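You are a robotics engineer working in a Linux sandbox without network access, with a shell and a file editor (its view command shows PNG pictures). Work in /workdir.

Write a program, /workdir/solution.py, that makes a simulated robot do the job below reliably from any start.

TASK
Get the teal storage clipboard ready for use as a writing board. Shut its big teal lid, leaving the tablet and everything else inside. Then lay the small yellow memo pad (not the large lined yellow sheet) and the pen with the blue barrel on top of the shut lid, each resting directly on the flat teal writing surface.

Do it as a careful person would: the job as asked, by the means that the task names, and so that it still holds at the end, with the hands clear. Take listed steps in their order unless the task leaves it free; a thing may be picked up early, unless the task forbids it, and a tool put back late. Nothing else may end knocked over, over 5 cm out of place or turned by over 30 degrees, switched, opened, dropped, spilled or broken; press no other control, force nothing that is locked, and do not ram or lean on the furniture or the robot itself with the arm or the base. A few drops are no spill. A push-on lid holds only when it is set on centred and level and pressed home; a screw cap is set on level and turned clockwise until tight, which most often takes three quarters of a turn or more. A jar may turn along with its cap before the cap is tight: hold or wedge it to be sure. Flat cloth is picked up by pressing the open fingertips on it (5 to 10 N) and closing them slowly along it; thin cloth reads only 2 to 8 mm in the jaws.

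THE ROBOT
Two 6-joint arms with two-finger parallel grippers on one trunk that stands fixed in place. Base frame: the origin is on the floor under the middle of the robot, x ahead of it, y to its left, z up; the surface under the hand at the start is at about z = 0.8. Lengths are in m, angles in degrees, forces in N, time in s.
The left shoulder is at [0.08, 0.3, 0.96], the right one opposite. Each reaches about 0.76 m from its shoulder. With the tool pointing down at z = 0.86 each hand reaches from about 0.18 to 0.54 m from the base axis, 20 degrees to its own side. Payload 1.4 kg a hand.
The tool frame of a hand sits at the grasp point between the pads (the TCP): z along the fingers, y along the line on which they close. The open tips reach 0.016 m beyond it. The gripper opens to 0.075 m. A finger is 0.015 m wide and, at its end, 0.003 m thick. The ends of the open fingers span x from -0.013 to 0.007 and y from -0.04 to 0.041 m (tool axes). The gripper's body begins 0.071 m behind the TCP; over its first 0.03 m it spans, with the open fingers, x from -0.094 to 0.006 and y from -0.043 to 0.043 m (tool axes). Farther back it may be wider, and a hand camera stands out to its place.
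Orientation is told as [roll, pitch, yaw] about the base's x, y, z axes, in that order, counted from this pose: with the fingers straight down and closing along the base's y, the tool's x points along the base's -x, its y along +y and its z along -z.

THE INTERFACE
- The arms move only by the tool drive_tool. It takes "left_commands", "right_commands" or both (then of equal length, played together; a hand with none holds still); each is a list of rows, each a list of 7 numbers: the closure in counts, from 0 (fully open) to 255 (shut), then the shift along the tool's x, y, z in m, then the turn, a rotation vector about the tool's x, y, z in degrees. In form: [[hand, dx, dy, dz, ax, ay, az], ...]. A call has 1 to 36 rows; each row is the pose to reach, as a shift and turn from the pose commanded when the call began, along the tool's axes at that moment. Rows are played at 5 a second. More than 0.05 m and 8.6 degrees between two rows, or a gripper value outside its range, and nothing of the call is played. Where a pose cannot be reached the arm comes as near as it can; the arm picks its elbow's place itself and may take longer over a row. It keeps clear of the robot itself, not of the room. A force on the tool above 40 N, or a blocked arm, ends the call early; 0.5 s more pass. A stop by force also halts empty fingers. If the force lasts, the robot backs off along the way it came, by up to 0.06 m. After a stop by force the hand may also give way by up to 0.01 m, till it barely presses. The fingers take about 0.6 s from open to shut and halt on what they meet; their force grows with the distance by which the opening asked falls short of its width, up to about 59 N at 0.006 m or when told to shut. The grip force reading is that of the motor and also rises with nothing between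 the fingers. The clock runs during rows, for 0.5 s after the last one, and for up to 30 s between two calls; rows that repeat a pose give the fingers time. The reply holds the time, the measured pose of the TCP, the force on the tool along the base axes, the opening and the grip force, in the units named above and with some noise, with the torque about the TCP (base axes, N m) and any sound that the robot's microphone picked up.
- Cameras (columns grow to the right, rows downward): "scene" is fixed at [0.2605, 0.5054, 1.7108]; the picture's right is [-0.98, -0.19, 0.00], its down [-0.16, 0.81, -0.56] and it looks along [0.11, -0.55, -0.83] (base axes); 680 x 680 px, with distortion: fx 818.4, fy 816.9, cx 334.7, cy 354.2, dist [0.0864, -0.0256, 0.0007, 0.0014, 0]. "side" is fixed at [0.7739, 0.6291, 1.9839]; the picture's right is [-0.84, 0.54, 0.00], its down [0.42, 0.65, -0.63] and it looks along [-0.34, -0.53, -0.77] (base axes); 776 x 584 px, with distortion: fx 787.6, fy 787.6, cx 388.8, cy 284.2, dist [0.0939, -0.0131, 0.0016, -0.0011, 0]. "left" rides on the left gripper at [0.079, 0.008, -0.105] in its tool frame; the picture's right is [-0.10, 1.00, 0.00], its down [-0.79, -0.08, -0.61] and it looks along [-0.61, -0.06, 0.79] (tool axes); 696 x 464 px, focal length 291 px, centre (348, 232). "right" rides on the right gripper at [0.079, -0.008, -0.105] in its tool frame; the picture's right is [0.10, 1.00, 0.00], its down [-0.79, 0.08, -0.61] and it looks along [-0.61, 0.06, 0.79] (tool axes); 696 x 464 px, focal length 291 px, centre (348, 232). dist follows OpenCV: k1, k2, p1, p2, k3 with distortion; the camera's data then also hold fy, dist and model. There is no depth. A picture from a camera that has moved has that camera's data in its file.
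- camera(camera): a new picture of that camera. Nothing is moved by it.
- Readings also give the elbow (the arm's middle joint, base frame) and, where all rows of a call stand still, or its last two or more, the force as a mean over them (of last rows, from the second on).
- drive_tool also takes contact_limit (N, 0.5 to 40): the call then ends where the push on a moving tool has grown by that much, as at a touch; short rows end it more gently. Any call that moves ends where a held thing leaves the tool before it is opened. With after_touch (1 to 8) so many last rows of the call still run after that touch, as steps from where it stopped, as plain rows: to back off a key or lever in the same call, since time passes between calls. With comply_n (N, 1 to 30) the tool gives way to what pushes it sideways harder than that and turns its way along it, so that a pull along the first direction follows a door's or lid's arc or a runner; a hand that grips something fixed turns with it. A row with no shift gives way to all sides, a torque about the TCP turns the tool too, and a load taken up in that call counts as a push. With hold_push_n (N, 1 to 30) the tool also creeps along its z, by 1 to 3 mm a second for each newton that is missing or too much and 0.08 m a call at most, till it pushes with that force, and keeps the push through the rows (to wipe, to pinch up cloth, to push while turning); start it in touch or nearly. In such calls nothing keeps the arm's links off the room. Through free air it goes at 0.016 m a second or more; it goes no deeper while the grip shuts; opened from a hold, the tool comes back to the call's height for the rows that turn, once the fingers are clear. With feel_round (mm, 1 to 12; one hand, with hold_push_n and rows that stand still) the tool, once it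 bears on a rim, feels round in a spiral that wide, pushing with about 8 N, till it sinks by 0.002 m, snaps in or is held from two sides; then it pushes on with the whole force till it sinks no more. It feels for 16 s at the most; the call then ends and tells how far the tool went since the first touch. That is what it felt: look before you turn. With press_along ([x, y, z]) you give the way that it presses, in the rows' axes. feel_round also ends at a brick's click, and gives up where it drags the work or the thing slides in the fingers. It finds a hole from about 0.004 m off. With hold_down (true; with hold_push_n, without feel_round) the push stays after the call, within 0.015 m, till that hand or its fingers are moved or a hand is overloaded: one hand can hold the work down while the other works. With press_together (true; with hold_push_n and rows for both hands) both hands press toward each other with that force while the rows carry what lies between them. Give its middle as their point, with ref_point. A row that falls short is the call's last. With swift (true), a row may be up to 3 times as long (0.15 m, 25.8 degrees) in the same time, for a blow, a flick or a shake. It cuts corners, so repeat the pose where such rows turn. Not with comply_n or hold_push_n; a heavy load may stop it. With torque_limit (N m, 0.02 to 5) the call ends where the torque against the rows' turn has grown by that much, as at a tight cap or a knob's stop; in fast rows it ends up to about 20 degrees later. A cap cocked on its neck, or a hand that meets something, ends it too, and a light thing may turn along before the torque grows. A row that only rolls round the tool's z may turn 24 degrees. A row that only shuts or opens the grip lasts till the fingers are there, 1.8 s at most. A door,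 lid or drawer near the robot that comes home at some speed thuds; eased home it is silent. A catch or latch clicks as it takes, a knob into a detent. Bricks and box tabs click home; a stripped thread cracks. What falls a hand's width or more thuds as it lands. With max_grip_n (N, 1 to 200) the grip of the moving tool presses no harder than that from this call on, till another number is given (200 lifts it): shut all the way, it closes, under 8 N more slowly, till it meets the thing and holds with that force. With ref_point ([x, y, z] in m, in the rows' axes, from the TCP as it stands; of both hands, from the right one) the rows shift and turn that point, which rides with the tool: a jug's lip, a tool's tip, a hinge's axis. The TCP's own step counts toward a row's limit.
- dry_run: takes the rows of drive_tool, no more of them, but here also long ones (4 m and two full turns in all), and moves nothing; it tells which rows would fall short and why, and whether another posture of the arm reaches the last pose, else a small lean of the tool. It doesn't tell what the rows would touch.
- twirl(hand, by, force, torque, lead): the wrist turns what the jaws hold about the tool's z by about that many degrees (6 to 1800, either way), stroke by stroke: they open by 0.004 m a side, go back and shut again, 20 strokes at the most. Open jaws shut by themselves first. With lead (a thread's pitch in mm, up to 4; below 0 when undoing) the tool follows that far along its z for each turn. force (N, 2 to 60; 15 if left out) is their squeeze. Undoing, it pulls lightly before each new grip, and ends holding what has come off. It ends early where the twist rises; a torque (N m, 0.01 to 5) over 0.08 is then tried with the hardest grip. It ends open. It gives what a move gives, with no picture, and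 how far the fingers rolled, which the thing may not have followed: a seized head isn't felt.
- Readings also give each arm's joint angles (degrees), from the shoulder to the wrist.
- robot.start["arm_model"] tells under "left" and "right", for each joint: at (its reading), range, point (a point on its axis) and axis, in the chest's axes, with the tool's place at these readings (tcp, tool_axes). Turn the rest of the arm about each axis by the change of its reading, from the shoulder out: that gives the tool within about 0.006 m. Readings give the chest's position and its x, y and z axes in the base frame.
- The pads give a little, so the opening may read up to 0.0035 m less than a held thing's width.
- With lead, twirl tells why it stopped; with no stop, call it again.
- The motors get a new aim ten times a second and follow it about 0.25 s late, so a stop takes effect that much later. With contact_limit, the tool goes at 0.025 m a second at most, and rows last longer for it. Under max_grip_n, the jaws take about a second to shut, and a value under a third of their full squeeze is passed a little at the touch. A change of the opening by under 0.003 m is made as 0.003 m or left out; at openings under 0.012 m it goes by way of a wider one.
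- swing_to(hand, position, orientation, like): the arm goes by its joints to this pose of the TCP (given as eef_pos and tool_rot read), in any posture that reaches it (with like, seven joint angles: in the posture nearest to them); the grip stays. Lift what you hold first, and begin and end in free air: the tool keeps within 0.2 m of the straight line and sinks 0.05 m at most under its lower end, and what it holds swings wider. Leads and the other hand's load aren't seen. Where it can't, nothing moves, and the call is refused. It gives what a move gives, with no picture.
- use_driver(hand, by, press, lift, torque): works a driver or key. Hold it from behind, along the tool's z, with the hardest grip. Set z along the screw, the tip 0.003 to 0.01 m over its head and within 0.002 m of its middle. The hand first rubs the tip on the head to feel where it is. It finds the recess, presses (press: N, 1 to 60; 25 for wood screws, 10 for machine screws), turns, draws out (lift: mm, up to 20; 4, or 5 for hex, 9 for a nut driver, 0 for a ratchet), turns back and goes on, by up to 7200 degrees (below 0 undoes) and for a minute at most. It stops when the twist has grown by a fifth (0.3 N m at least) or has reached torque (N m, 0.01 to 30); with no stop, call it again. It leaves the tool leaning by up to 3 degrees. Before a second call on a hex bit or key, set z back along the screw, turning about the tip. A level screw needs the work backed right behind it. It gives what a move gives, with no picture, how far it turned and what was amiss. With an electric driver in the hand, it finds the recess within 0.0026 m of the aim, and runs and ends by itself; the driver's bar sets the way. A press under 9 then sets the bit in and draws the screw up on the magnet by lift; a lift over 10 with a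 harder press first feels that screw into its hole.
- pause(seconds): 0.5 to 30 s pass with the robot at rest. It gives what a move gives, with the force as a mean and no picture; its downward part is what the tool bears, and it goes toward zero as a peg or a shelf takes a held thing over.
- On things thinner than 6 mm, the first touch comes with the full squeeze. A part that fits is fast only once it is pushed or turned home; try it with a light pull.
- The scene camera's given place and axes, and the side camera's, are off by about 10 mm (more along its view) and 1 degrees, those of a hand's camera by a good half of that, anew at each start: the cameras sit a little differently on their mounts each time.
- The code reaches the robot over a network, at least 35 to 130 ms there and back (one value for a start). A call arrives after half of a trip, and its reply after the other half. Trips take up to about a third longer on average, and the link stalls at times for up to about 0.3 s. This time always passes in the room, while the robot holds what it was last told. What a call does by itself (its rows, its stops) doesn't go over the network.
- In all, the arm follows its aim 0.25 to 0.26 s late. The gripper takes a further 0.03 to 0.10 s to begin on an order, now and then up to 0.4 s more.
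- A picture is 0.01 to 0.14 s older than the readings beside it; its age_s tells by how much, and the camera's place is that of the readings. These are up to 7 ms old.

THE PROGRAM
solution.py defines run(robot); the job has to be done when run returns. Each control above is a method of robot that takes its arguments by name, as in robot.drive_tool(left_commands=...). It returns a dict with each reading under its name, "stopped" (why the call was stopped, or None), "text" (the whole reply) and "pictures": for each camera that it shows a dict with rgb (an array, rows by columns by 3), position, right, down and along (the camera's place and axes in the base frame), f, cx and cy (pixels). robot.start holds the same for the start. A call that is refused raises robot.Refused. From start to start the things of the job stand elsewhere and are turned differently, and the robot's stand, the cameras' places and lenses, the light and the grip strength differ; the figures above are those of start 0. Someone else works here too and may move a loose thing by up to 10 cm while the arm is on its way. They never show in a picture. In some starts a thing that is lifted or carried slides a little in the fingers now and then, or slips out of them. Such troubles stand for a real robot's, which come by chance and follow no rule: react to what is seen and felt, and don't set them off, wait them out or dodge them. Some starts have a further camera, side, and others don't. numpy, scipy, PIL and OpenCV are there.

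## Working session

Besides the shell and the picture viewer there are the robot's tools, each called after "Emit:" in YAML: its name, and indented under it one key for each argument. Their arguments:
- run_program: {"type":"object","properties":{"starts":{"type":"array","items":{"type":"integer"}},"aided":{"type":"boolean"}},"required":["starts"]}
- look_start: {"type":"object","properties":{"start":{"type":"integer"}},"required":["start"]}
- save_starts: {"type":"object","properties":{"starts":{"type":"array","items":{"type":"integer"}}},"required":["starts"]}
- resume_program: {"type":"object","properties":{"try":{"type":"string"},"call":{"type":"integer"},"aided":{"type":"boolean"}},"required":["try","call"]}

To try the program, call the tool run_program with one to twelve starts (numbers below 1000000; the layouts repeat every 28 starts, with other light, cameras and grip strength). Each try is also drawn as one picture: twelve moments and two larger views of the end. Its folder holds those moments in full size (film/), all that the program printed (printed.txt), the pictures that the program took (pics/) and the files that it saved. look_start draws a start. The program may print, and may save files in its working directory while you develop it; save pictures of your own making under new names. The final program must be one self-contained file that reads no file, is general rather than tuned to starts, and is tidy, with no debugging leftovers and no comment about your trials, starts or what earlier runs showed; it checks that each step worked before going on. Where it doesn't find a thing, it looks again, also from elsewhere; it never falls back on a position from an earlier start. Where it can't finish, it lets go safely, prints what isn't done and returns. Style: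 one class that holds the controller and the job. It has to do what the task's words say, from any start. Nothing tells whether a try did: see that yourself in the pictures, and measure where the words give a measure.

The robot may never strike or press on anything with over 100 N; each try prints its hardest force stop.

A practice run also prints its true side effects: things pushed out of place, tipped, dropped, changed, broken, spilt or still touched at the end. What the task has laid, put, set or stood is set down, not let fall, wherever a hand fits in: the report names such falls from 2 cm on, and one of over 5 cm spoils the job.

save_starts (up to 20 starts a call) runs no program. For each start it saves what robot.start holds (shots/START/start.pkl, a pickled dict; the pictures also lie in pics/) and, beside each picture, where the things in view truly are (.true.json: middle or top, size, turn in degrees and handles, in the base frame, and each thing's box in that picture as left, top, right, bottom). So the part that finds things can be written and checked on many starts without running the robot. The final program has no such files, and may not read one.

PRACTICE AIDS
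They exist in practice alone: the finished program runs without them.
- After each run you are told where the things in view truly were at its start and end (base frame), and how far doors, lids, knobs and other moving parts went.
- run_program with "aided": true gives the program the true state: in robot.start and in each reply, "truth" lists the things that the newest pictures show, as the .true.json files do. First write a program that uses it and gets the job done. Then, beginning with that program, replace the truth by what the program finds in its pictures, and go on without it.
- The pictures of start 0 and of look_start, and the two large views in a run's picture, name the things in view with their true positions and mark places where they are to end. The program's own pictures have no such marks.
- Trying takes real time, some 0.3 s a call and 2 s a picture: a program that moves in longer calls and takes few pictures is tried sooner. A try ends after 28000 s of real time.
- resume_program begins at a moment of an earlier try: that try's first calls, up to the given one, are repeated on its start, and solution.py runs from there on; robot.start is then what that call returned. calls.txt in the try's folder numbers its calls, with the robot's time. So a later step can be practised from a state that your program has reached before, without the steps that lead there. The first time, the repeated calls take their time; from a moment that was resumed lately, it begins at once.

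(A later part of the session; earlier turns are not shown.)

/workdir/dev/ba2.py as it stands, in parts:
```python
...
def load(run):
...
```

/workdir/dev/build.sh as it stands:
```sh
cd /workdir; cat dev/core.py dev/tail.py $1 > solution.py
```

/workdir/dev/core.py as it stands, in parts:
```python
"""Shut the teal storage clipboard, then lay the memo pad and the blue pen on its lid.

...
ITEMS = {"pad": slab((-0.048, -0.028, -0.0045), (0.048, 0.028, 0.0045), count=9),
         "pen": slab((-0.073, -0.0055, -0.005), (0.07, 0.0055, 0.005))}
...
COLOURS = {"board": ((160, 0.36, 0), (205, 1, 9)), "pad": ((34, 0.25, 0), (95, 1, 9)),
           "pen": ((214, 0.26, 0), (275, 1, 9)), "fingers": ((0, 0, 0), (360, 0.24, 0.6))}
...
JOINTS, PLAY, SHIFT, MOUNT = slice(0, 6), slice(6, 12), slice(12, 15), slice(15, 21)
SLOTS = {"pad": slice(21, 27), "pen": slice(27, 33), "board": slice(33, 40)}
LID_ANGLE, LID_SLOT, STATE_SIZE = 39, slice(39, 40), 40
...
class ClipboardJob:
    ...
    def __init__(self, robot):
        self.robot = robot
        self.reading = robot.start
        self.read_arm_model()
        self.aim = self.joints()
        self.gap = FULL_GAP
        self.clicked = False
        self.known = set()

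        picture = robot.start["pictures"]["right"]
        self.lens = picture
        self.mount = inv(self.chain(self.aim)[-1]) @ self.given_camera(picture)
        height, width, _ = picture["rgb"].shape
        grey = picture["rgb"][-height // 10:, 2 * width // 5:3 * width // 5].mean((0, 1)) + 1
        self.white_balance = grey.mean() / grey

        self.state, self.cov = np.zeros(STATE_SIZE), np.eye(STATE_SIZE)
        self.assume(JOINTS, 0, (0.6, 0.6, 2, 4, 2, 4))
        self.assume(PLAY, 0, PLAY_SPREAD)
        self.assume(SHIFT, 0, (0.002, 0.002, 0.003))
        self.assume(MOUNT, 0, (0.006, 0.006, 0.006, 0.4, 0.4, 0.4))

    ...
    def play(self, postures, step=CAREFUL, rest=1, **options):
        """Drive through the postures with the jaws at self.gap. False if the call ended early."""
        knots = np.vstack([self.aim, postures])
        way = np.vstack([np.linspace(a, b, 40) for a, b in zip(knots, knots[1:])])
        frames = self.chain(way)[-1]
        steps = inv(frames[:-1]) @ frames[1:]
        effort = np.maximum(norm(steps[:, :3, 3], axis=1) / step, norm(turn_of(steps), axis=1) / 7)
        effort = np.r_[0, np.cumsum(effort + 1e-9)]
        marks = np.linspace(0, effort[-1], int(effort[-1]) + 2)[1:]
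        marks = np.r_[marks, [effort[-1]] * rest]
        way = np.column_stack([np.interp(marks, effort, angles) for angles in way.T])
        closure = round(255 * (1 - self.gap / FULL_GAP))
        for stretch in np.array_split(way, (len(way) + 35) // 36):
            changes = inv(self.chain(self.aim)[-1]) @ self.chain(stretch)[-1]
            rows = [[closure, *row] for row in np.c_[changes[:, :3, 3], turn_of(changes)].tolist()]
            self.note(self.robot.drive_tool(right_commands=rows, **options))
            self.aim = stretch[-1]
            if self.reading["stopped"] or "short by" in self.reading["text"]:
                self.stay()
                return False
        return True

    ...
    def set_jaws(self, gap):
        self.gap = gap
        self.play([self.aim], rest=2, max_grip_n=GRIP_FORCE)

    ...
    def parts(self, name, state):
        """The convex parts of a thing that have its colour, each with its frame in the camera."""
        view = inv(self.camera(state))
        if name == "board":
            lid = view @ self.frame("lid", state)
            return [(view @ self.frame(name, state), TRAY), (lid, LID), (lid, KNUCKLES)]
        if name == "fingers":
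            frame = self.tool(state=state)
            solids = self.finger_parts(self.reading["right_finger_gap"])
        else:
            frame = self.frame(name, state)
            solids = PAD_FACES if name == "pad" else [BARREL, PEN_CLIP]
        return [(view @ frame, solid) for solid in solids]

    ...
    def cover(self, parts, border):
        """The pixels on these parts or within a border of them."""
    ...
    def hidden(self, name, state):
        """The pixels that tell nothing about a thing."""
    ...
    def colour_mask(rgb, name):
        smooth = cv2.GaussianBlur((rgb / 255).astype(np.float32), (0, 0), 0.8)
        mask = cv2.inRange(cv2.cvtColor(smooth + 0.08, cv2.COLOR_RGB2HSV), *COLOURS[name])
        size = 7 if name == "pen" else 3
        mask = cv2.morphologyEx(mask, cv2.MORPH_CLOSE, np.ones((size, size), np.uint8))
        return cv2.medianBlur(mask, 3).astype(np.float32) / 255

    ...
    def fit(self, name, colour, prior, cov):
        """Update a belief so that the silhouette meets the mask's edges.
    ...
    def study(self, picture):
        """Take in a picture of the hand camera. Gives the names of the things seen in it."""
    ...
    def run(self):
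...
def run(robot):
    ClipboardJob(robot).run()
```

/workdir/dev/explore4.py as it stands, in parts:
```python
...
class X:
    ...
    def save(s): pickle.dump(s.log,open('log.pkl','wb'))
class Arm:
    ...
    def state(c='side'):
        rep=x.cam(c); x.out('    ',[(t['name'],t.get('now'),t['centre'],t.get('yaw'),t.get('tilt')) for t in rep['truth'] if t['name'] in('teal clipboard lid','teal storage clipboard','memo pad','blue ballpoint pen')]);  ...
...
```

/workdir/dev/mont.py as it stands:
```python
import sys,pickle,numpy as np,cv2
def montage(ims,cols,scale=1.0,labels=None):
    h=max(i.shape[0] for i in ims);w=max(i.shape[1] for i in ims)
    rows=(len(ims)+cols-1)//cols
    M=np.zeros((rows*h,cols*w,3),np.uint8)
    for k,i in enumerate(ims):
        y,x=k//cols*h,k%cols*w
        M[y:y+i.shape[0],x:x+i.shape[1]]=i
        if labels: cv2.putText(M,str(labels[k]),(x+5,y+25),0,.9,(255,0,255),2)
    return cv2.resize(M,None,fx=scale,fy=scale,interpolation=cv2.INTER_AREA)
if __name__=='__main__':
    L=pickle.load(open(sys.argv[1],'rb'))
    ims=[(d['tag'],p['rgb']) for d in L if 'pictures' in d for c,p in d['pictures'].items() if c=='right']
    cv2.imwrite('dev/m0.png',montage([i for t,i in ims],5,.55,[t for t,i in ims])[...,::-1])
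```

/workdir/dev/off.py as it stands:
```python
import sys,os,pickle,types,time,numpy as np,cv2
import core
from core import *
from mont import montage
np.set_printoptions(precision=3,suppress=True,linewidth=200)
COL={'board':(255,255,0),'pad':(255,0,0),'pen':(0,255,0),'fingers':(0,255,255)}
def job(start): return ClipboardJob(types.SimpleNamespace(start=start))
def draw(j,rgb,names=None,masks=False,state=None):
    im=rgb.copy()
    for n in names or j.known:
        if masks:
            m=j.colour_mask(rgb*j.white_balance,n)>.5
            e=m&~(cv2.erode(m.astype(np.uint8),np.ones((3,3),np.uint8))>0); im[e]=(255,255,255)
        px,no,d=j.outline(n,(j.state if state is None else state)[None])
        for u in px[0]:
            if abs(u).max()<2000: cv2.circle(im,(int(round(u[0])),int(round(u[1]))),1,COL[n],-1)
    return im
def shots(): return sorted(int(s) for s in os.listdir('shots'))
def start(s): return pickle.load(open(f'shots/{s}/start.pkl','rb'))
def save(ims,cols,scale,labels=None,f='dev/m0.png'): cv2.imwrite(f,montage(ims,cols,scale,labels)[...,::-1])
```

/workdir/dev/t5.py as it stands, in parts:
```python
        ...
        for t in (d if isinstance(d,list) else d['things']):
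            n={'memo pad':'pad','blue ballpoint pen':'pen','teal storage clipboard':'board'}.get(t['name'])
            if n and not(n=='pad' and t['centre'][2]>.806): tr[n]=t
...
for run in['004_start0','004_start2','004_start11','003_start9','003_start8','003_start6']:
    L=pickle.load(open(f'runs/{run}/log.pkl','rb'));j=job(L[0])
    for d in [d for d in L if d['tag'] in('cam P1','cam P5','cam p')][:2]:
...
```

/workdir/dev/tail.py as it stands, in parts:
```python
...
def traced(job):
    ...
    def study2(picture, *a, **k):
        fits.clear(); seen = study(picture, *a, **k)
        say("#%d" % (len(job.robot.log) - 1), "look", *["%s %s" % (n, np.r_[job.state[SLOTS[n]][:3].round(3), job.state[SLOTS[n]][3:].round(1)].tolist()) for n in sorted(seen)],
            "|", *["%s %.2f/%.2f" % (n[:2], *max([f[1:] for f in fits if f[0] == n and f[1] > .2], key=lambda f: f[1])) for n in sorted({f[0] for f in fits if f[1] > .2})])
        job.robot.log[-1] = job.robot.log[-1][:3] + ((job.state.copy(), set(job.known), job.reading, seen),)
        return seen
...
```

View /workdir/dev/m0.png

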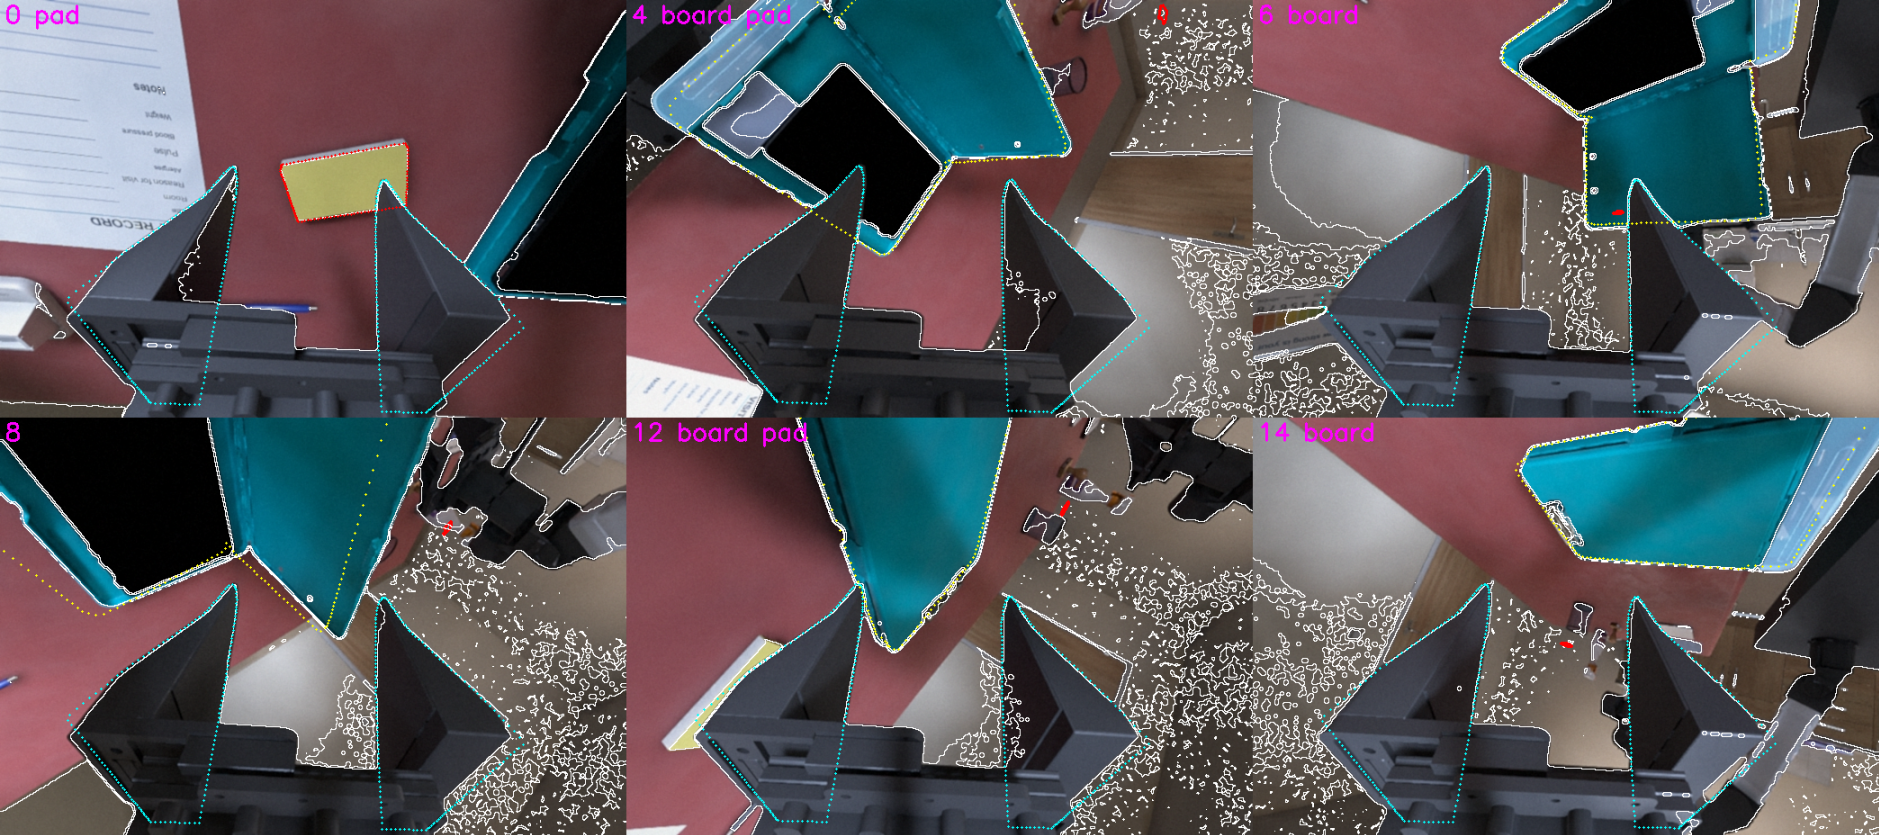

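```bash
cd /workdir && cat > dev/bench.py <<'E'
from off import *
import json,glob
def truth(s):
    out={}
    for f in glob.glob(f'shots/{s%28}/pics/*.true.json'):
        for x in json.load(open(f))['things']:
            if x['name']=='teal storage clipboard': out['board']=np.r_[x['centre'][:2],x['yaw']+90]
            if x['name']=='memo pad' and x['centre'][2]<.806: out['pad']=np.r_[x['centre'][:2],x['yaw']]
            if x['name']=='blue ballpoint pen': out['pen']=np.r_[x['centre'][:2],x['yaw']]
    return out
def replay(run,cls=ClipboardJob,upto=999,verbose=True):
    L=pickle.load(open(f'runs/{run}/log.pkl','rb'));j=cls(types.SimpleNamespace(start=L[0][2]));T=truth(int(run.split('start')[1]))
    fits=[];fit=j.fit
    def fit2(n,*a,**k):
        r=fit(n,*a,**k);fits.append((n,r[1],r[2]));return r
    j.fit=fit2;res=[];ims=[]
    for i,(n,kw,rep,x) in enumerate(L):
        if i>upto: break
        if isinstance(rep,str): continue
        if n!='camera':
            j.reading=rep
            if i>20 and .003<rep['right_finger_gap']<.06 and kw.get('right_commands',[[0]])[0][0]==255 and 'max_grip_n' in kw: break
        if x:
            fits.clear();seen=j.study(rep['pictures']['right']);s=''
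            for nm in ('fingers','board','pad','pen'):
                f=[q[1:] for q in fits if q[0]==nm and q[1]>.3]
                if nm in seen:
                    e=j.state[SLOTS[nm]][[0,1,5]]-T[nm];e[2]=(e[2]+90)%180-90
                    s+=' %s(%.0f,%.0f,%.1f%s)'%(nm[:2],e[0]*1e3,e[1]*1e3,e[2],',L%.1f'%j.state[LID_ANGLE] if nm=='board' else '');res.append((run,i,nm,*e))
                elif f: s+=' -'+nm[:2]
                if f: s+='%.2f/%.2f'%max(f,key=lambda q:q[1])
            if verbose: print('  #%d'%i,s)
            ims.append((i,j.state.copy(),set(j.known),j.reading,rep['pictures']['right']['rgb']))
    if verbose: print('  ',j.state[JOINTS],j.state[SHIFT]*1e3,j.state[MOUNT]*(1e3,1e3,1e3,1,1,1))
    return j,res,ims
if __name__=='__main__':
    for r in sys.argv[1:]:
        print(r);replay(r)
E
python3 dev/bench.py 008_start9 009_start9; cat > dev/t6.py <<'E'
from off import *
for s in shots():
    st=start(s);j=job(st);rgb=st['pictures']['right']['rgb']*j.white_balance
    m=j.colour_mask(rgb,'fingers');b,sh,ma=j.fit('fingers',m,j.state,j.cov)
    print(s,'%.2f/%.2f'%(sh,ma),(b[0][MOUNT]*(1e3,1e3,1e3,1,1,1)).round(1),'f',st['pictures']['right']['f'], np.sqrt(np.diag(b[1])[MOUNT]).round(4) if s==0 else '')
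E
python3 dev/t6.py
```

```text
008_start9
  #0  -fi0.44/0.76 pa(9,3,1.9)0.89/0.98
  #4  bo(26,14,-0.8,L96.9)0.45/0.81
  #6  bo(13,5,-0.8,L93.6)0.42/0.72 -pa1.00/0.44
  #8  bo(4,7,1.0,L93.1)0.45/0.92 -pa1.00/0.39
  #12  bo(3,3,0.9,L1.5)0.45/0.98
  #14  bo(2,3,0.8,L1.3)0.59/0.97 -pa0.51/0.90 pe(4,10,-3.6)0.67/0.89
  #22  bo(1,0,0.7,L1.2)0.44/0.98 pa(3,2,-0.2)1.00/0.94 pe(4,9,-1.3)0.83/0.93
  #24  pa(3,2,0.1)1.00/0.97
  #26  pa(3,1,0.2)1.00/0.97
   [-0.048 -0.601 -1.142  3.277  0.661  0.96 ] [0.016 0.165 0.518] [ 3.861  2.113  2.931 -0.402 -0.376 -0.362]
009_start9
  #0  -fi0.44/0.76 pa(9,3,1.9)0.89/0.98
  #4  bo(32,13,-0.3,L97.3)0.46/0.80 pa(827,1950,-64.9)1.00/0.82
  #6  bo(20,-9,3.9,L92.9)0.54/0.74 -pa1.00/0.00
  #8  -bo0.49/0.69 -pa1.00/0.33
  #12  bo(18,-6,5.1,L2.3)0.43/0.90 pa(822,1932,-65.1)1.00/0.76
  #14  bo(17,-6,5.2,L2.3)0.50/0.93 -pa1.00/0.48
  #38  bo(7,-4,4.6,L2.5)0.42/0.78 -pa0.31/0.75
   [-0.266 -1.02  -0.921  1.415  0.625  1.096] [0.17  0.172 0.099] [ 1.772  1.938  5.155 -0.026  0.735  0.075]
0 0.45/0.81 [ 4.3 -1.2  4.8  0.   0.  -0. ] f 291.4 [0.001 0.001 0.001 0.355 0.374 0.288]
1 0.46/0.79 [ 5.4  0.5  8.6  0.   0.  -0.2] f 291.4 
2 0.45/0.97 [ 9.2 -3.4 -5.9  0.1  0.1 -0.1] f 291.4 
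3 0.45/0.53 [-2.  -1.6  0.6  0.1  0.   0.1] f 291.4 
4 0.43/0.94 [ 9.5  1.9 -6.4  0.1 -0.  -0.3] f 291.4 
5 0.43/0.98 [ 3.5  2.9 -2.3  0.1  0.  -0. ] f 291.4 
6 0.47/0.75 [10.2 -1.8  7.8  0.1  0.1 -0.1] f 291.4 
7 0.43/0.78 [-1.9  4.1  0.5 -0.   0.   0.2] f 291.4 
8 0.48/0.86 [-9.7 -8.2  4.6  0.1 -0.   0.2] f 291.4 
9 0.44/0.76 [ 3.3  2.4  4.5  0.1 -0.  -0.2] f 291.4 
10 0.44/0.84 [ 5.4  1.2 -2.5  0.   0.1  0.1] f 291.4 
11 0.44/0.90 [ 1.5  7.2  8.  -0.   0.1  0.1] f 291.4 
12 0.47/0.76 [ 2.3 -8.6  0.8  0.1 -0.  -0. ] f 291.4 
13 0.47/0.76 [ 1.9 -6.3  3.6  0.1  0.  -0.1] f 291.4 
28 0.43/0.79 [ 6.4  1.  -7.7 -0.   0.1  0.2] f 291.4 
29 0.44/0.77 [-4.6  7.1  7.1  0.1 -0.1 -0.1] f 291.4 
30 0.41/0.94 [12.3  5.  -7.9 -0.   0.  -0.4] f 291.4 
31 0.45/0.77 [-2.2 -5.  -5.8  0.2 -0.1 -0.2] f 291.4 
32 0.47/0.91 [-0.2 -3.7  6.6  0.1 -0.1 -0. ] f 291.4 
33 0.46/0.95 [ 5.  -6.1 -6.9  0.1 -0.1 -0.3] f 291.4 
34 0.46/0.77 [ 7.9 -1.5  5.6 -0.   0.1 -0.1] f 291.4 
35 0.45/0.85 [ 5.2 -1.9  0.2 -0.   0.2  0.2] f 291.4 
36 0.46/0.77 [ 7.1 -2.8  2.1  0.   0.1 -0.1] f 291.4 
37 0.47/0.88 [ 2.1 -8.6  1.9  0.1  0.2  0.1] f 291.4 
38 0.44/0.90 [ 6.   2.6 -1.9 -0.   0.3  0.4] f 291.4 
39 0.45/0.77 [ 0.  -4.  -2.9  0.1  0.1  0.1] f 291.4 
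40 0.47/0.73 [ 4.1 -1.3  9.2  0.1  0.   0.1] f 291.4 
41 0.47/0.80 [ 1.8 -3.6  6.7  0.1  0.  -0.1] f 291.4 
56 0.45/0.73 [ 3.9  5.  13.2 -0.   0.1 -0. ] f 291.4 
57 0.47/0.86 [ 5.1 -1.4  9.1  0.1  0.  -0.1] f 291.4 
58 0.45/0.98 [ 5.1 -2.9 -0.   0.1  0.1  0. ] f 291.4 
59 0.42/0.85 [ 0.7  6.  -1.2 -0.  -0.1 -0.4] f 291.4 
60 0.45/0.95 [-1.  -4.8 -4.9  0.1 -0.1 -0.1] f 291.4 
61 0.45/0.88 [ 2.5 -1.3  2.2  0.1 -0.1 -0.3] f 291.4 
62 0.44/0.82 [ 7.   1.2 -2.   0.1  0.1 -0. ] f 291.4 
63 0.46/0.75 [-4.7 -5.   0.9  0.1 -0.   0.1] f 291.4 
64 0.46/0.83 [-3.9 -5.4  0.   0.1  0.   0.1] f 291.4 
65 0.45/0.72 [ 1.  -2.   2.3  0.1 -0.  -0.2] f 291.4 
66 0.44/0.81 [-0.6 -2.3 -7.1  0.   0.1  0.2] f 291.4 
67 0.44/0.81 [-3.2  0.9  3.1  0.1 -0.   0. ] f 291.4 
68 0.45/0.85 [-2.7 -0.7  0.3  0.1 -0.1 -0. ] f 291.4 
69 0.44/0.77 [-6.8  2.6  2.3  0.  -0.1  0. ] f 291.4 
84 0.45/0.79 [-0.6 -3.   1.7  0.   0.   0. ] f 291.4 
85 0.45/0.79 [ 1.7 -4.4 -8.3  0.1  0.2  0.3] f 291.4 
86 0.44/0.95 [ 1.2  0.4 -2.5  0.1  0.   0.2] f 291.4 
87 0.44/0.92 [ 4.9  2.4  3.5  0.1 -0.  -0.2] f 291.4 
88 0.46/0.78 [-0.3 -5.7 -0.2  0.1 -0.1 -0.2] f 291.4 
89 0.44/0.99 [-2.1  2.8  7.9  0.  -0.2 -0.2] f 291.4 
90 0.46/0.74 [-7.3 -5.   0.7  0.1 -0.   0. ] f 291.4 
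91 0.45/0.91 [ 2.   1.6  6.8  0.1  0.  -0.1] f 291.4 
92 0.44/0.82 [ 0.2  1.5  0.7 -0.1  0.1  0. ] f 291.4 
93 0.42/0.78 [-5.6  6.2 -1.4  0.1 -0.   0. ] f 291.4 
94 0.44/0.85 [ 2.2  0.8 -0.9 -0.   0.1  0. ] f 291.4 
95 0.45/0.77 [-2.8 -3.8 -1.9  0.1  0.   0.1] f 291.4 
```

```bash
cd /workdir && cat > dev/t7.py <<'E'
from bench import *
j,res,ims=replay('008_start9',verbose=False);final=j.state.copy();out=[]
for k in (1,2):
    i,st,kn,rd,rgb=ims[k];j.reading=rd
    im=draw(j,rgb,['board'],True,st);im[j.hidden('board',st)]//=2;out.append(im)
    s=final.copy();s[LID_ANGLE]=91;out.append(draw(j,rgb,['board'],False,s))
save(out,2,1.3)
E
python3 dev/t7.py
```

```text
(no output)
```

View /workdir/dev/m0.png

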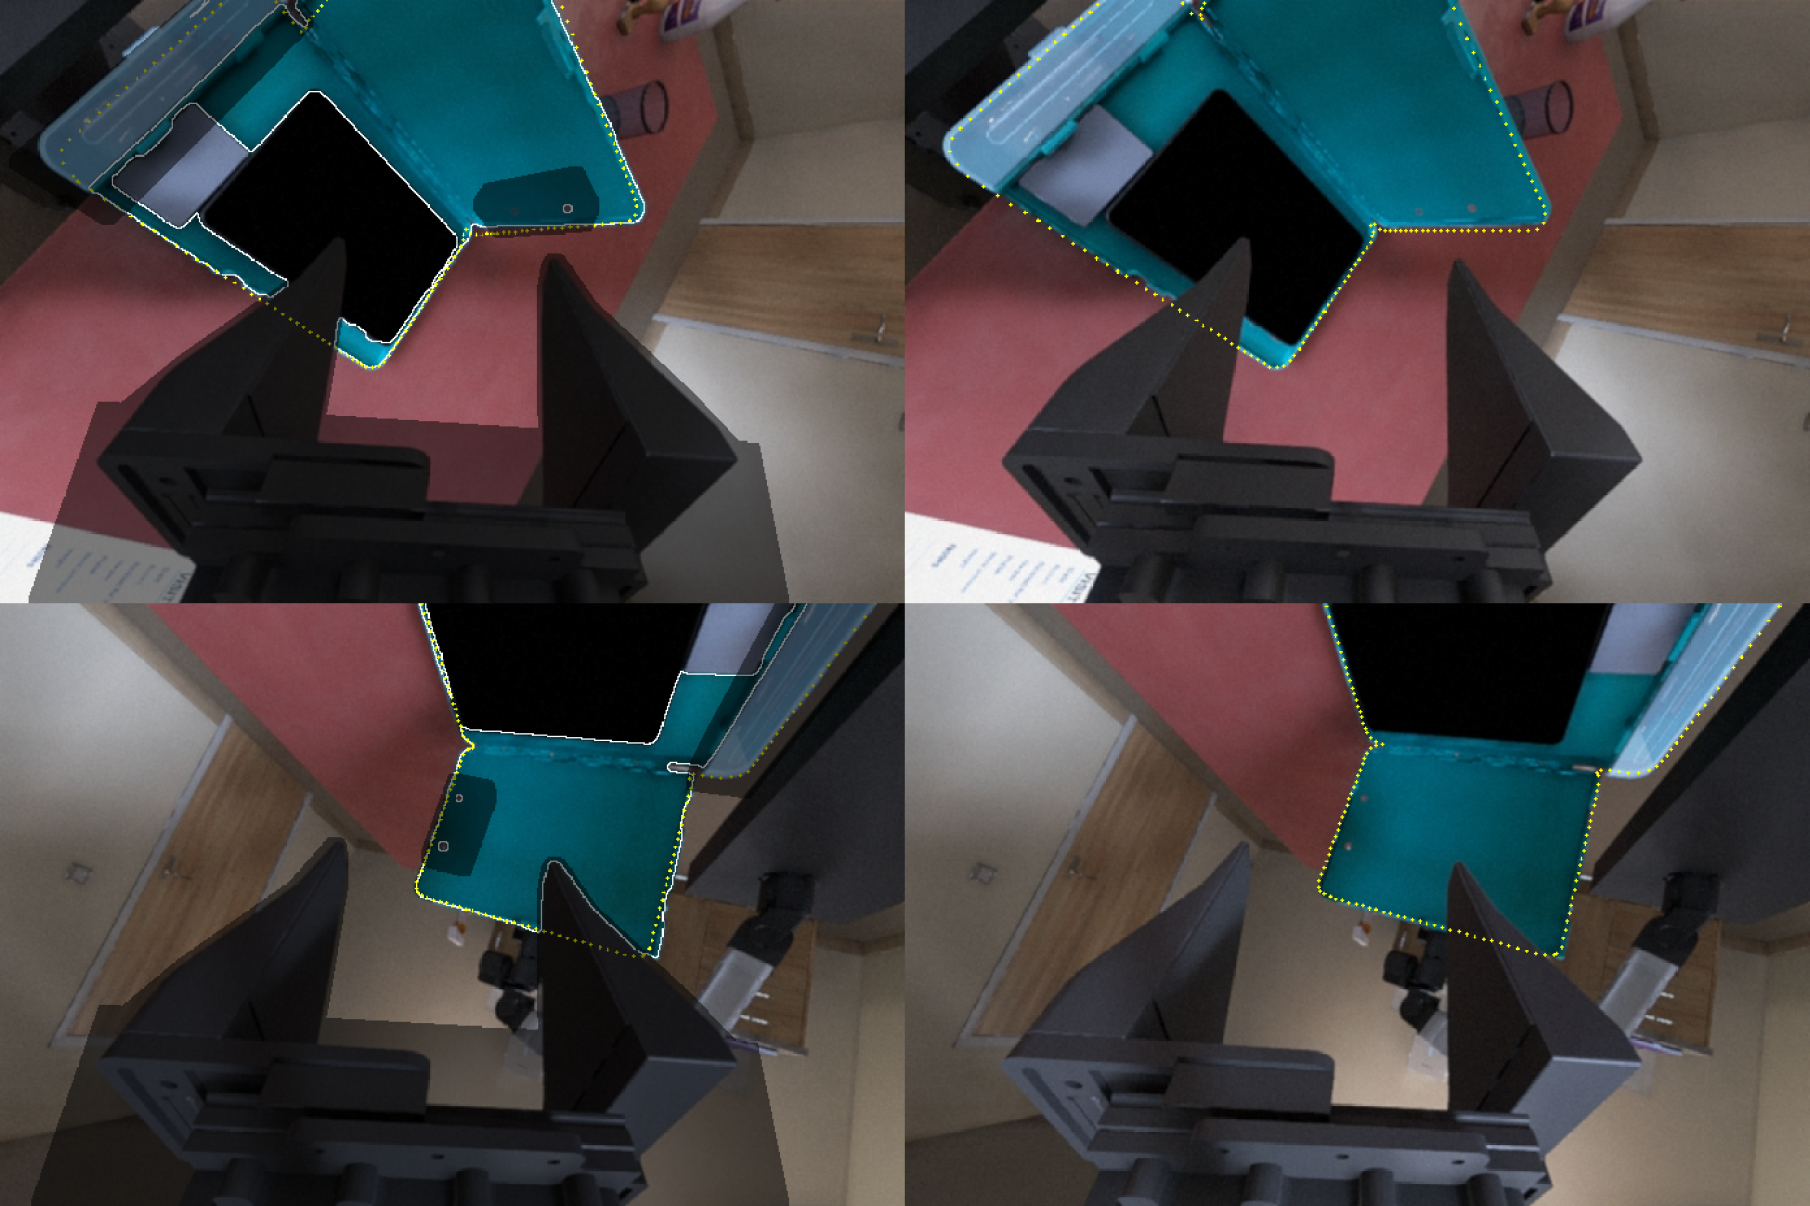

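```bash
cd /workdir && cat > dev/t7.py <<'E'
from bench import *
class NoPad(ClipboardJob):
    def locate(s,n,m): return False if n in ITEMS and 'board' not in s.known else super().locate(n,m)
class NoFi(ClipboardJob):
    def locate(s,n,m):
        if n=='fingers': s.known.add(n); return False
        return super().locate(n,m)
class Twice(ClipboardJob):
    pass
for c in (ClipboardJob,NoPad,NoFi):
    print(c.__name__)
    for up in (0,4,8): 
        j,_,_=replay('008_start9',c,up,verbose=up==8);print('   ',up,j.state[JOINTS],np.sqrt(np.diag(j.cov))[JOINTS])
E
python3 dev/t7.py
```

```text
ClipboardJob
    0 [ 0.001 -0.064 -0.705 -2.823  0.097 -0.076] [0.6   0.595 1.809 2.091 1.334 3.872]
    4 [ 0.054 -0.129 -0.743 -1.683  0.919  2.923] [0.596 0.591 1.791 1.976 1.033 2.369]
  #0  -fi0.44/0.76 pa(9,3,1.9)0.89/0.98
  #4  bo(26,14,-0.8,L96.9)0.45/0.81
  #6  bo(13,5,-0.8,L93.6)0.42/0.72 -pa1.00/0.44
  #8  bo(4,7,1.0,L93.1)0.45/0.92 -pa1.00/0.39
   [ 0.032 -0.52  -0.661  2.154  0.455  0.982] [0.001 0.079 0.264] [ 3.518  2.27   4.095 -0.053 -0.138 -0.259]
    8 [ 0.032 -0.52  -0.661  2.154  0.455  0.982] [0.596 0.558 1.732 1.616 0.555 1.039]
NoPad
    0 [0. 0. 0. 0. 0. 0.] [0.6 0.6 2.  4.  2.  4. ]
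    4 [0.003 0.031 0.544 2.312 0.564 0.304] [0.597 0.595 1.832 2.35  1.289 2.93 ]
  #0  -fi0.44/0.76
  #4  bo(-2,4,1.5,L91.1)0.44/0.95 -pa1.00/0.51
  #6  bo(0,4,0.7,L91.6)0.41/0.89 -pa1.00/0.37
  #8  bo(-0,4,1.2,L91.6)0.46/0.96 -pa1.00/0.36
   [ 0.008 -0.003  0.258  2.228  0.324  0.618] [-0.015  0.005  0.183] [ 3.492  1.784  4.598 -0.24  -0.117 -0.255]
    8 [ 0.008 -0.003  0.258  2.228  0.324  0.618] [0.597 0.568 1.733 1.595 0.572 1.03 ]
NoFi
    0 [ 0.    -0.068 -0.755 -3.021 -0.12  -0.012] [0.6   0.595 1.81  2.097 1.334 3.876]
    4 [ 0.056 -0.132 -0.794 -1.883  0.645  2.784] [0.561 0.591 1.785 1.876 0.824 1.367]
  #0  pa(5,-0,1.6)0.91/0.98 -pe0.33/0.69
  #4  bo(19,15,-0.7,L96.4)0.46/0.77 pa(1009,1697,-56.5)1.00/0.71
  #6  -bo0.48/0.52 pa(1007,1699,-57.4)1.00/0.75
  #8  bo(4,25,0.8,L95.0)0.49/0.80 pa(992,1696,-58.6)1.00/0.78
   [-0.186 -0.112 -0.124 -1.747  0.089  2.496] [ 0.081  0.079 -1.008] [-4.137 -1.756  1.568  0.173 -0.073  0.029]
    8 [-0.186 -0.112 -0.124 -1.747  0.089  2.496] [0.525 0.584 1.745 1.739 0.386 1.01 ]
```

```bash
cd /workdir && cat > dev/t6.py <<'E'
from off import *
ims=[];lab=[];M=[]
want=eval(sys.argv[1]) if len(sys.argv)>1 else []
for s in shots():
    st=start(s);j=job(st);rgb=st['pictures']['right']['rgb']
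    m=j.colour_mask(rgb*j.white_balance,'fingers');b,sh,ma=j.fit('fingers',m,j.state,j.cov);M.append((round(ma,2),s))
    if s in want:
        j.state=b[0];ims.append((255*(draw(j,rgb,['fingers'],True)[150:440,40:660]/255)**.6).astype(np.uint8));lab.append('%d %.2f'%(s,ma))
print(sorted(M)[:12],np.mean([m for m,_ in M]))
if ims: save(ims,3,1,lab)
E
python3 dev/t6.py '[3,6,12,56,65,40,9,28,31]'
```

```text
[(np.float64(0.53), 3), (np.float64(0.72), 65), (np.float64(0.73), 40), (np.float64(0.73), 56), (np.float64(0.74), 90), (np.float64(0.75), 6), (np.float64(0.75), 63), (np.float64(0.76), 9), (np.float64(0.76), 12), (np.float64(0.76), 13), (np.float64(0.77), 29), (np.float64(0.77), 31)] 0.8283333333333334
```

View /workdir/dev/m0.png

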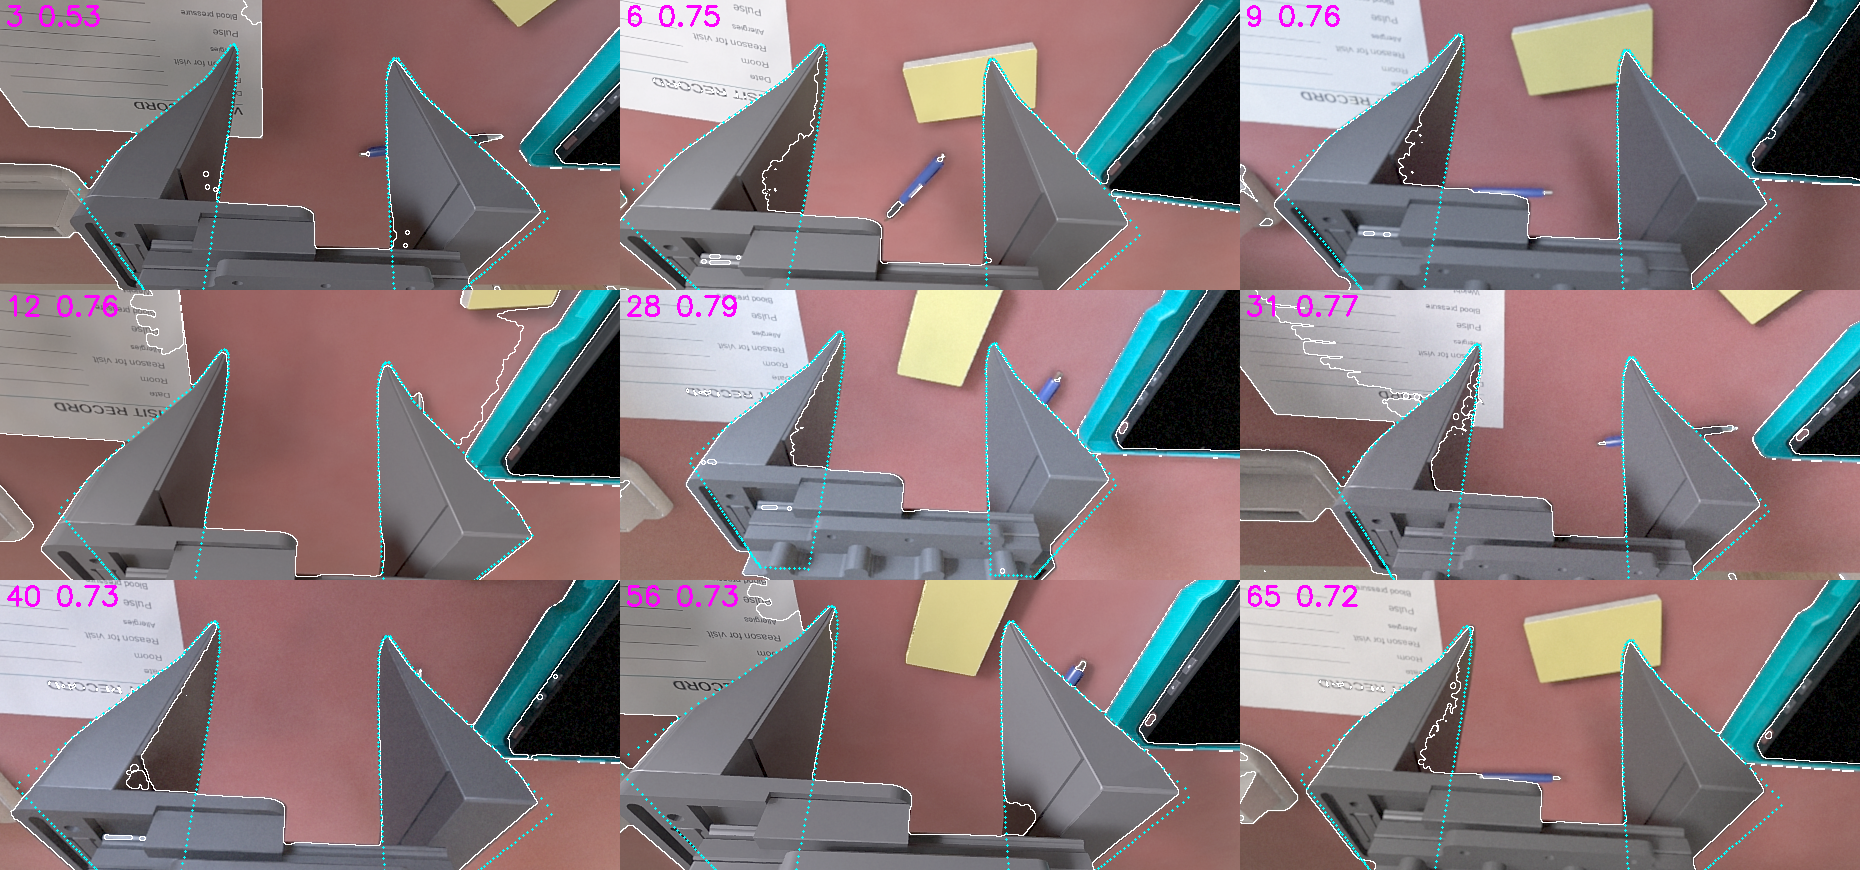

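```bash
cd /workdir && cat > dev/t8.py <<'E'
from off import *
R=[]
for s in shots():
    st=start(s);j=job(st);rgb=st['pictures']['right']['rgb']*j.white_balance
    m=j.colour_mask(rgb,'fingers');b,sh,ma=j.fit('fingers',m,j.state,j.cov)
    parts=j.parts('fingers',b[0]);ins=cv2.erode(j.cover(parts,0).astype(np.uint8),np.ones((7,7),np.uint8))>0
    ring=j.cover(parts,14)&~j.cover(parts,5);hid=j.hidden('fingers',b[0]);ins&=~hid;ring&=~hid
    sm=cv2.GaussianBlur((rgb/255).astype(np.float32),(0,0),.8);hsv=cv2.cvtColor(sm+.08,cv2.COLOR_RGB2HSV);V=sm.max(2)
    h,w=V.shape;grey=V[-h//10:,2*w//5:3*w//5].mean();med=np.median(V[:h//2])
    red=((hsv[...,0]<25)|(hsv[...,0]>330))&(hsv[...,1]>.2);pap=hsv[...,1]<.2
    p=lambda a,q:np.percentile(a,q) if a.size>30 else np.nan
    R.append([s,grey,med,p(V[ins&~red],50)/med,p(V[ins&~red],97)/med,p(V[ins&red],95)/med,p(hsv[...,1][ins],97),p(V[ring&red],5)/med,p(V[ring&red],50)/med,p(hsv[...,1][ring&red],10),p(V[ring&pap],30)/med])
R=np.array(R);print('s grey med fin50 fin97 finred95 finS97 desk5 desk50 deskS10 paper30');print(np.nanpercentile(R,[0,5,25,50,75,95,100],axis=0).round(2))
E
python3 dev/t8.py
```

```text
s grey med fin50 fin97 finred95 finS97 desk5 desk50 deskS10 paper30
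[[ 0.    0.17  0.4   0.39  0.41  0.23  0.15  0.36  0.67  0.3   0.  ]
 [ 2.65  0.2   0.42  0.39  0.49  0.27  0.2   0.41  0.79  0.37  0.1 ]
 [16.75  0.23  0.51  0.46  0.55  0.29  0.24  0.6   0.87  0.39  0.87]
 [40.5   0.26  0.56  0.5   0.64  0.32  0.26  0.71  0.91  0.4   1.09]
 [67.75  0.29  0.63  0.53  0.72  0.35  0.27  0.79  0.94  0.41  1.33]
 [92.35  0.34  0.71  0.67  0.85  0.39  0.29  0.85  0.98  0.42  1.53]
 [95.    0.36  0.78  0.72  0.9   0.4   0.31  0.86  1.01  0.43  1.6 ]]
```

```bash
cd /workdir && python3 - <<'E'
s=open('dev/core.py').read()
s=s.replace("""        self.white_balance = grey.mean() / grey
""","""        brightness = np.median(picture["rgb"][:height // 2].max(-1))
        self.white_balance = grey.mean() / grey * 143 / np.clip(brightness, 90, 200)
""")
open('dev/core.py','w').write(s)
E
cat > dev/t8.py <<'E'
from off import *
J=[(job(start(s)),s) for s in shots()]
for S in (.28,.30,.32,.34):
  for V in (.48,.52,.56):
    COLOURS['fingers']=((0,0,0),(360,S,V));M=[]
    for j,s in J:
        m=j.colour_mask(j.lens['rgb']*j.white_balance,'fingers');M.append(j.fit('fingers',m,j.state,j.cov)[2])
    print(S,V,np.sort(M)[:6].round(2),np.mean(M).round(3))
E
python3 dev/t8.py; cat dev/t5.py | head -40
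```

```text
0.28 0.48 [0.49 0.58 0.62 0.67 0.7  0.73] 0.884
0.28 0.52 [0.77 0.77 0.77 0.78 0.82 0.83] 0.911
0.28 0.56 [0.77 0.77 0.78 0.81 0.81 0.82] 0.911
0.3 0.48 [0.5  0.62 0.7  0.72 0.72 0.74] 0.9
0.3 0.52 [0.78 0.8  0.81 0.81 0.82 0.84] 0.923
0.3 0.56 [0.78 0.79 0.81 0.81 0.82 0.85] 0.924
0.32 0.48 [0.51 0.62 0.72 0.73 0.74 0.78] 0.909
0.32 0.52 [0.78 0.82 0.82 0.87 0.87 0.87] 0.93
0.32 0.56 [0.74 0.81 0.81 0.86 0.87 0.87] 0.931
0.34 0.48 [0.51 0.59 0.69 0.74 0.74 0.74] 0.91
0.34 0.52 [0.62 0.84 0.84 0.86 0.86 0.88] 0.929
0.34 0.56 [0.46 0.79 0.82 0.85 0.87 0.87] 0.924
from off import *
import json
R={'pen':[],'pad':[]};bad=[]
def hsv(rgb): return cv2.cvtColor(cv2.GaussianBlur((rgb/255).astype(np.float32),(0,0),.8)+.08,cv2.COLOR_RGB2HSV)
hit={}
for s in shots():
    st=start(s);j=job(st);p=st['pictures']['right'];seen=j.study(p);H=hsv(p['rgb']*j.white_balance)
    tr={}
    for c in st['pictures']:
        d=json.load(open(f'shots/{s}/pics/000_{c}.true.json'))
        for t in (d if isinstance(d,list) else d['things']):
            n={'memo pad':'pad','blue ballpoint pen':'pen','teal storage clipboard':'board'}.get(t['name'])
            if n and not(n=='pad' and t['centre'][2]>.806): tr[n]=t
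    for n in seen:
        x=j.state[SLOTS[n]];e=norm(x[:2]-tr[n]['centre'][:2])
        if e>.025: bad.append((s,n,round(e,3),round(x[5]-tr[n]['yaw'])))
        if n!='board':
            m=j.cover(j.parts(n,j.state)[:1],0)&~j.hidden(n,j.state);R[n].append(np.percentile(H[m],[25,50,75],axis=0).T.ravel())
    for c in('scene','side'):
        if c in st['pictures']:
            q=st['pictures'][c]
            for n in tr:
                B=j.blobs(n,j.colour_mask(q['rgb'],n),q,j.given_camera(q),.9 if n=='board' else .81)
                e=[norm(np.array(b[:2])-tr[n]['centre'][:2]) for b in B]
                k=[i for i,v in enumerate(e) if v<(.2 if n=='board' else .07)]
                hit.setdefault((c,n),[]).append(str(k[0]) if k else ('x' if B else '-'))
for n in R: print(n,len(R[n]),'\n',np.min(R[n],0),'\n',np.median(R[n],0),'\n',np.max(R[n],0))
print(bad)
for k,v in hit.items(): print(k,''.join(v))
# flap colours
L=pickle.load(open('runs/004_start11/log.pkl','rb'));ims=[]
for run in['004_start0','004_start2','004_start11','003_start9','003_start8','003_start6']:
    L=pickle.load(open(f'runs/{run}/log.pkl','rb'));j=job(L[0])
    for d in [d for d in L if d['tag'] in('cam P1','cam P5','cam p')][:2]:
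        rgb=d['pictures']['right']['rgb'];im=rgb.copy();im[j.colour_mask(rgb*j.white_balance,'pen')>.5]=(0,255,0);im[j.colour_mask(rgb*j.white_balance,'pad')>.5]=(255,0,255);ims.append(im)
save(ims,4,.5)
```

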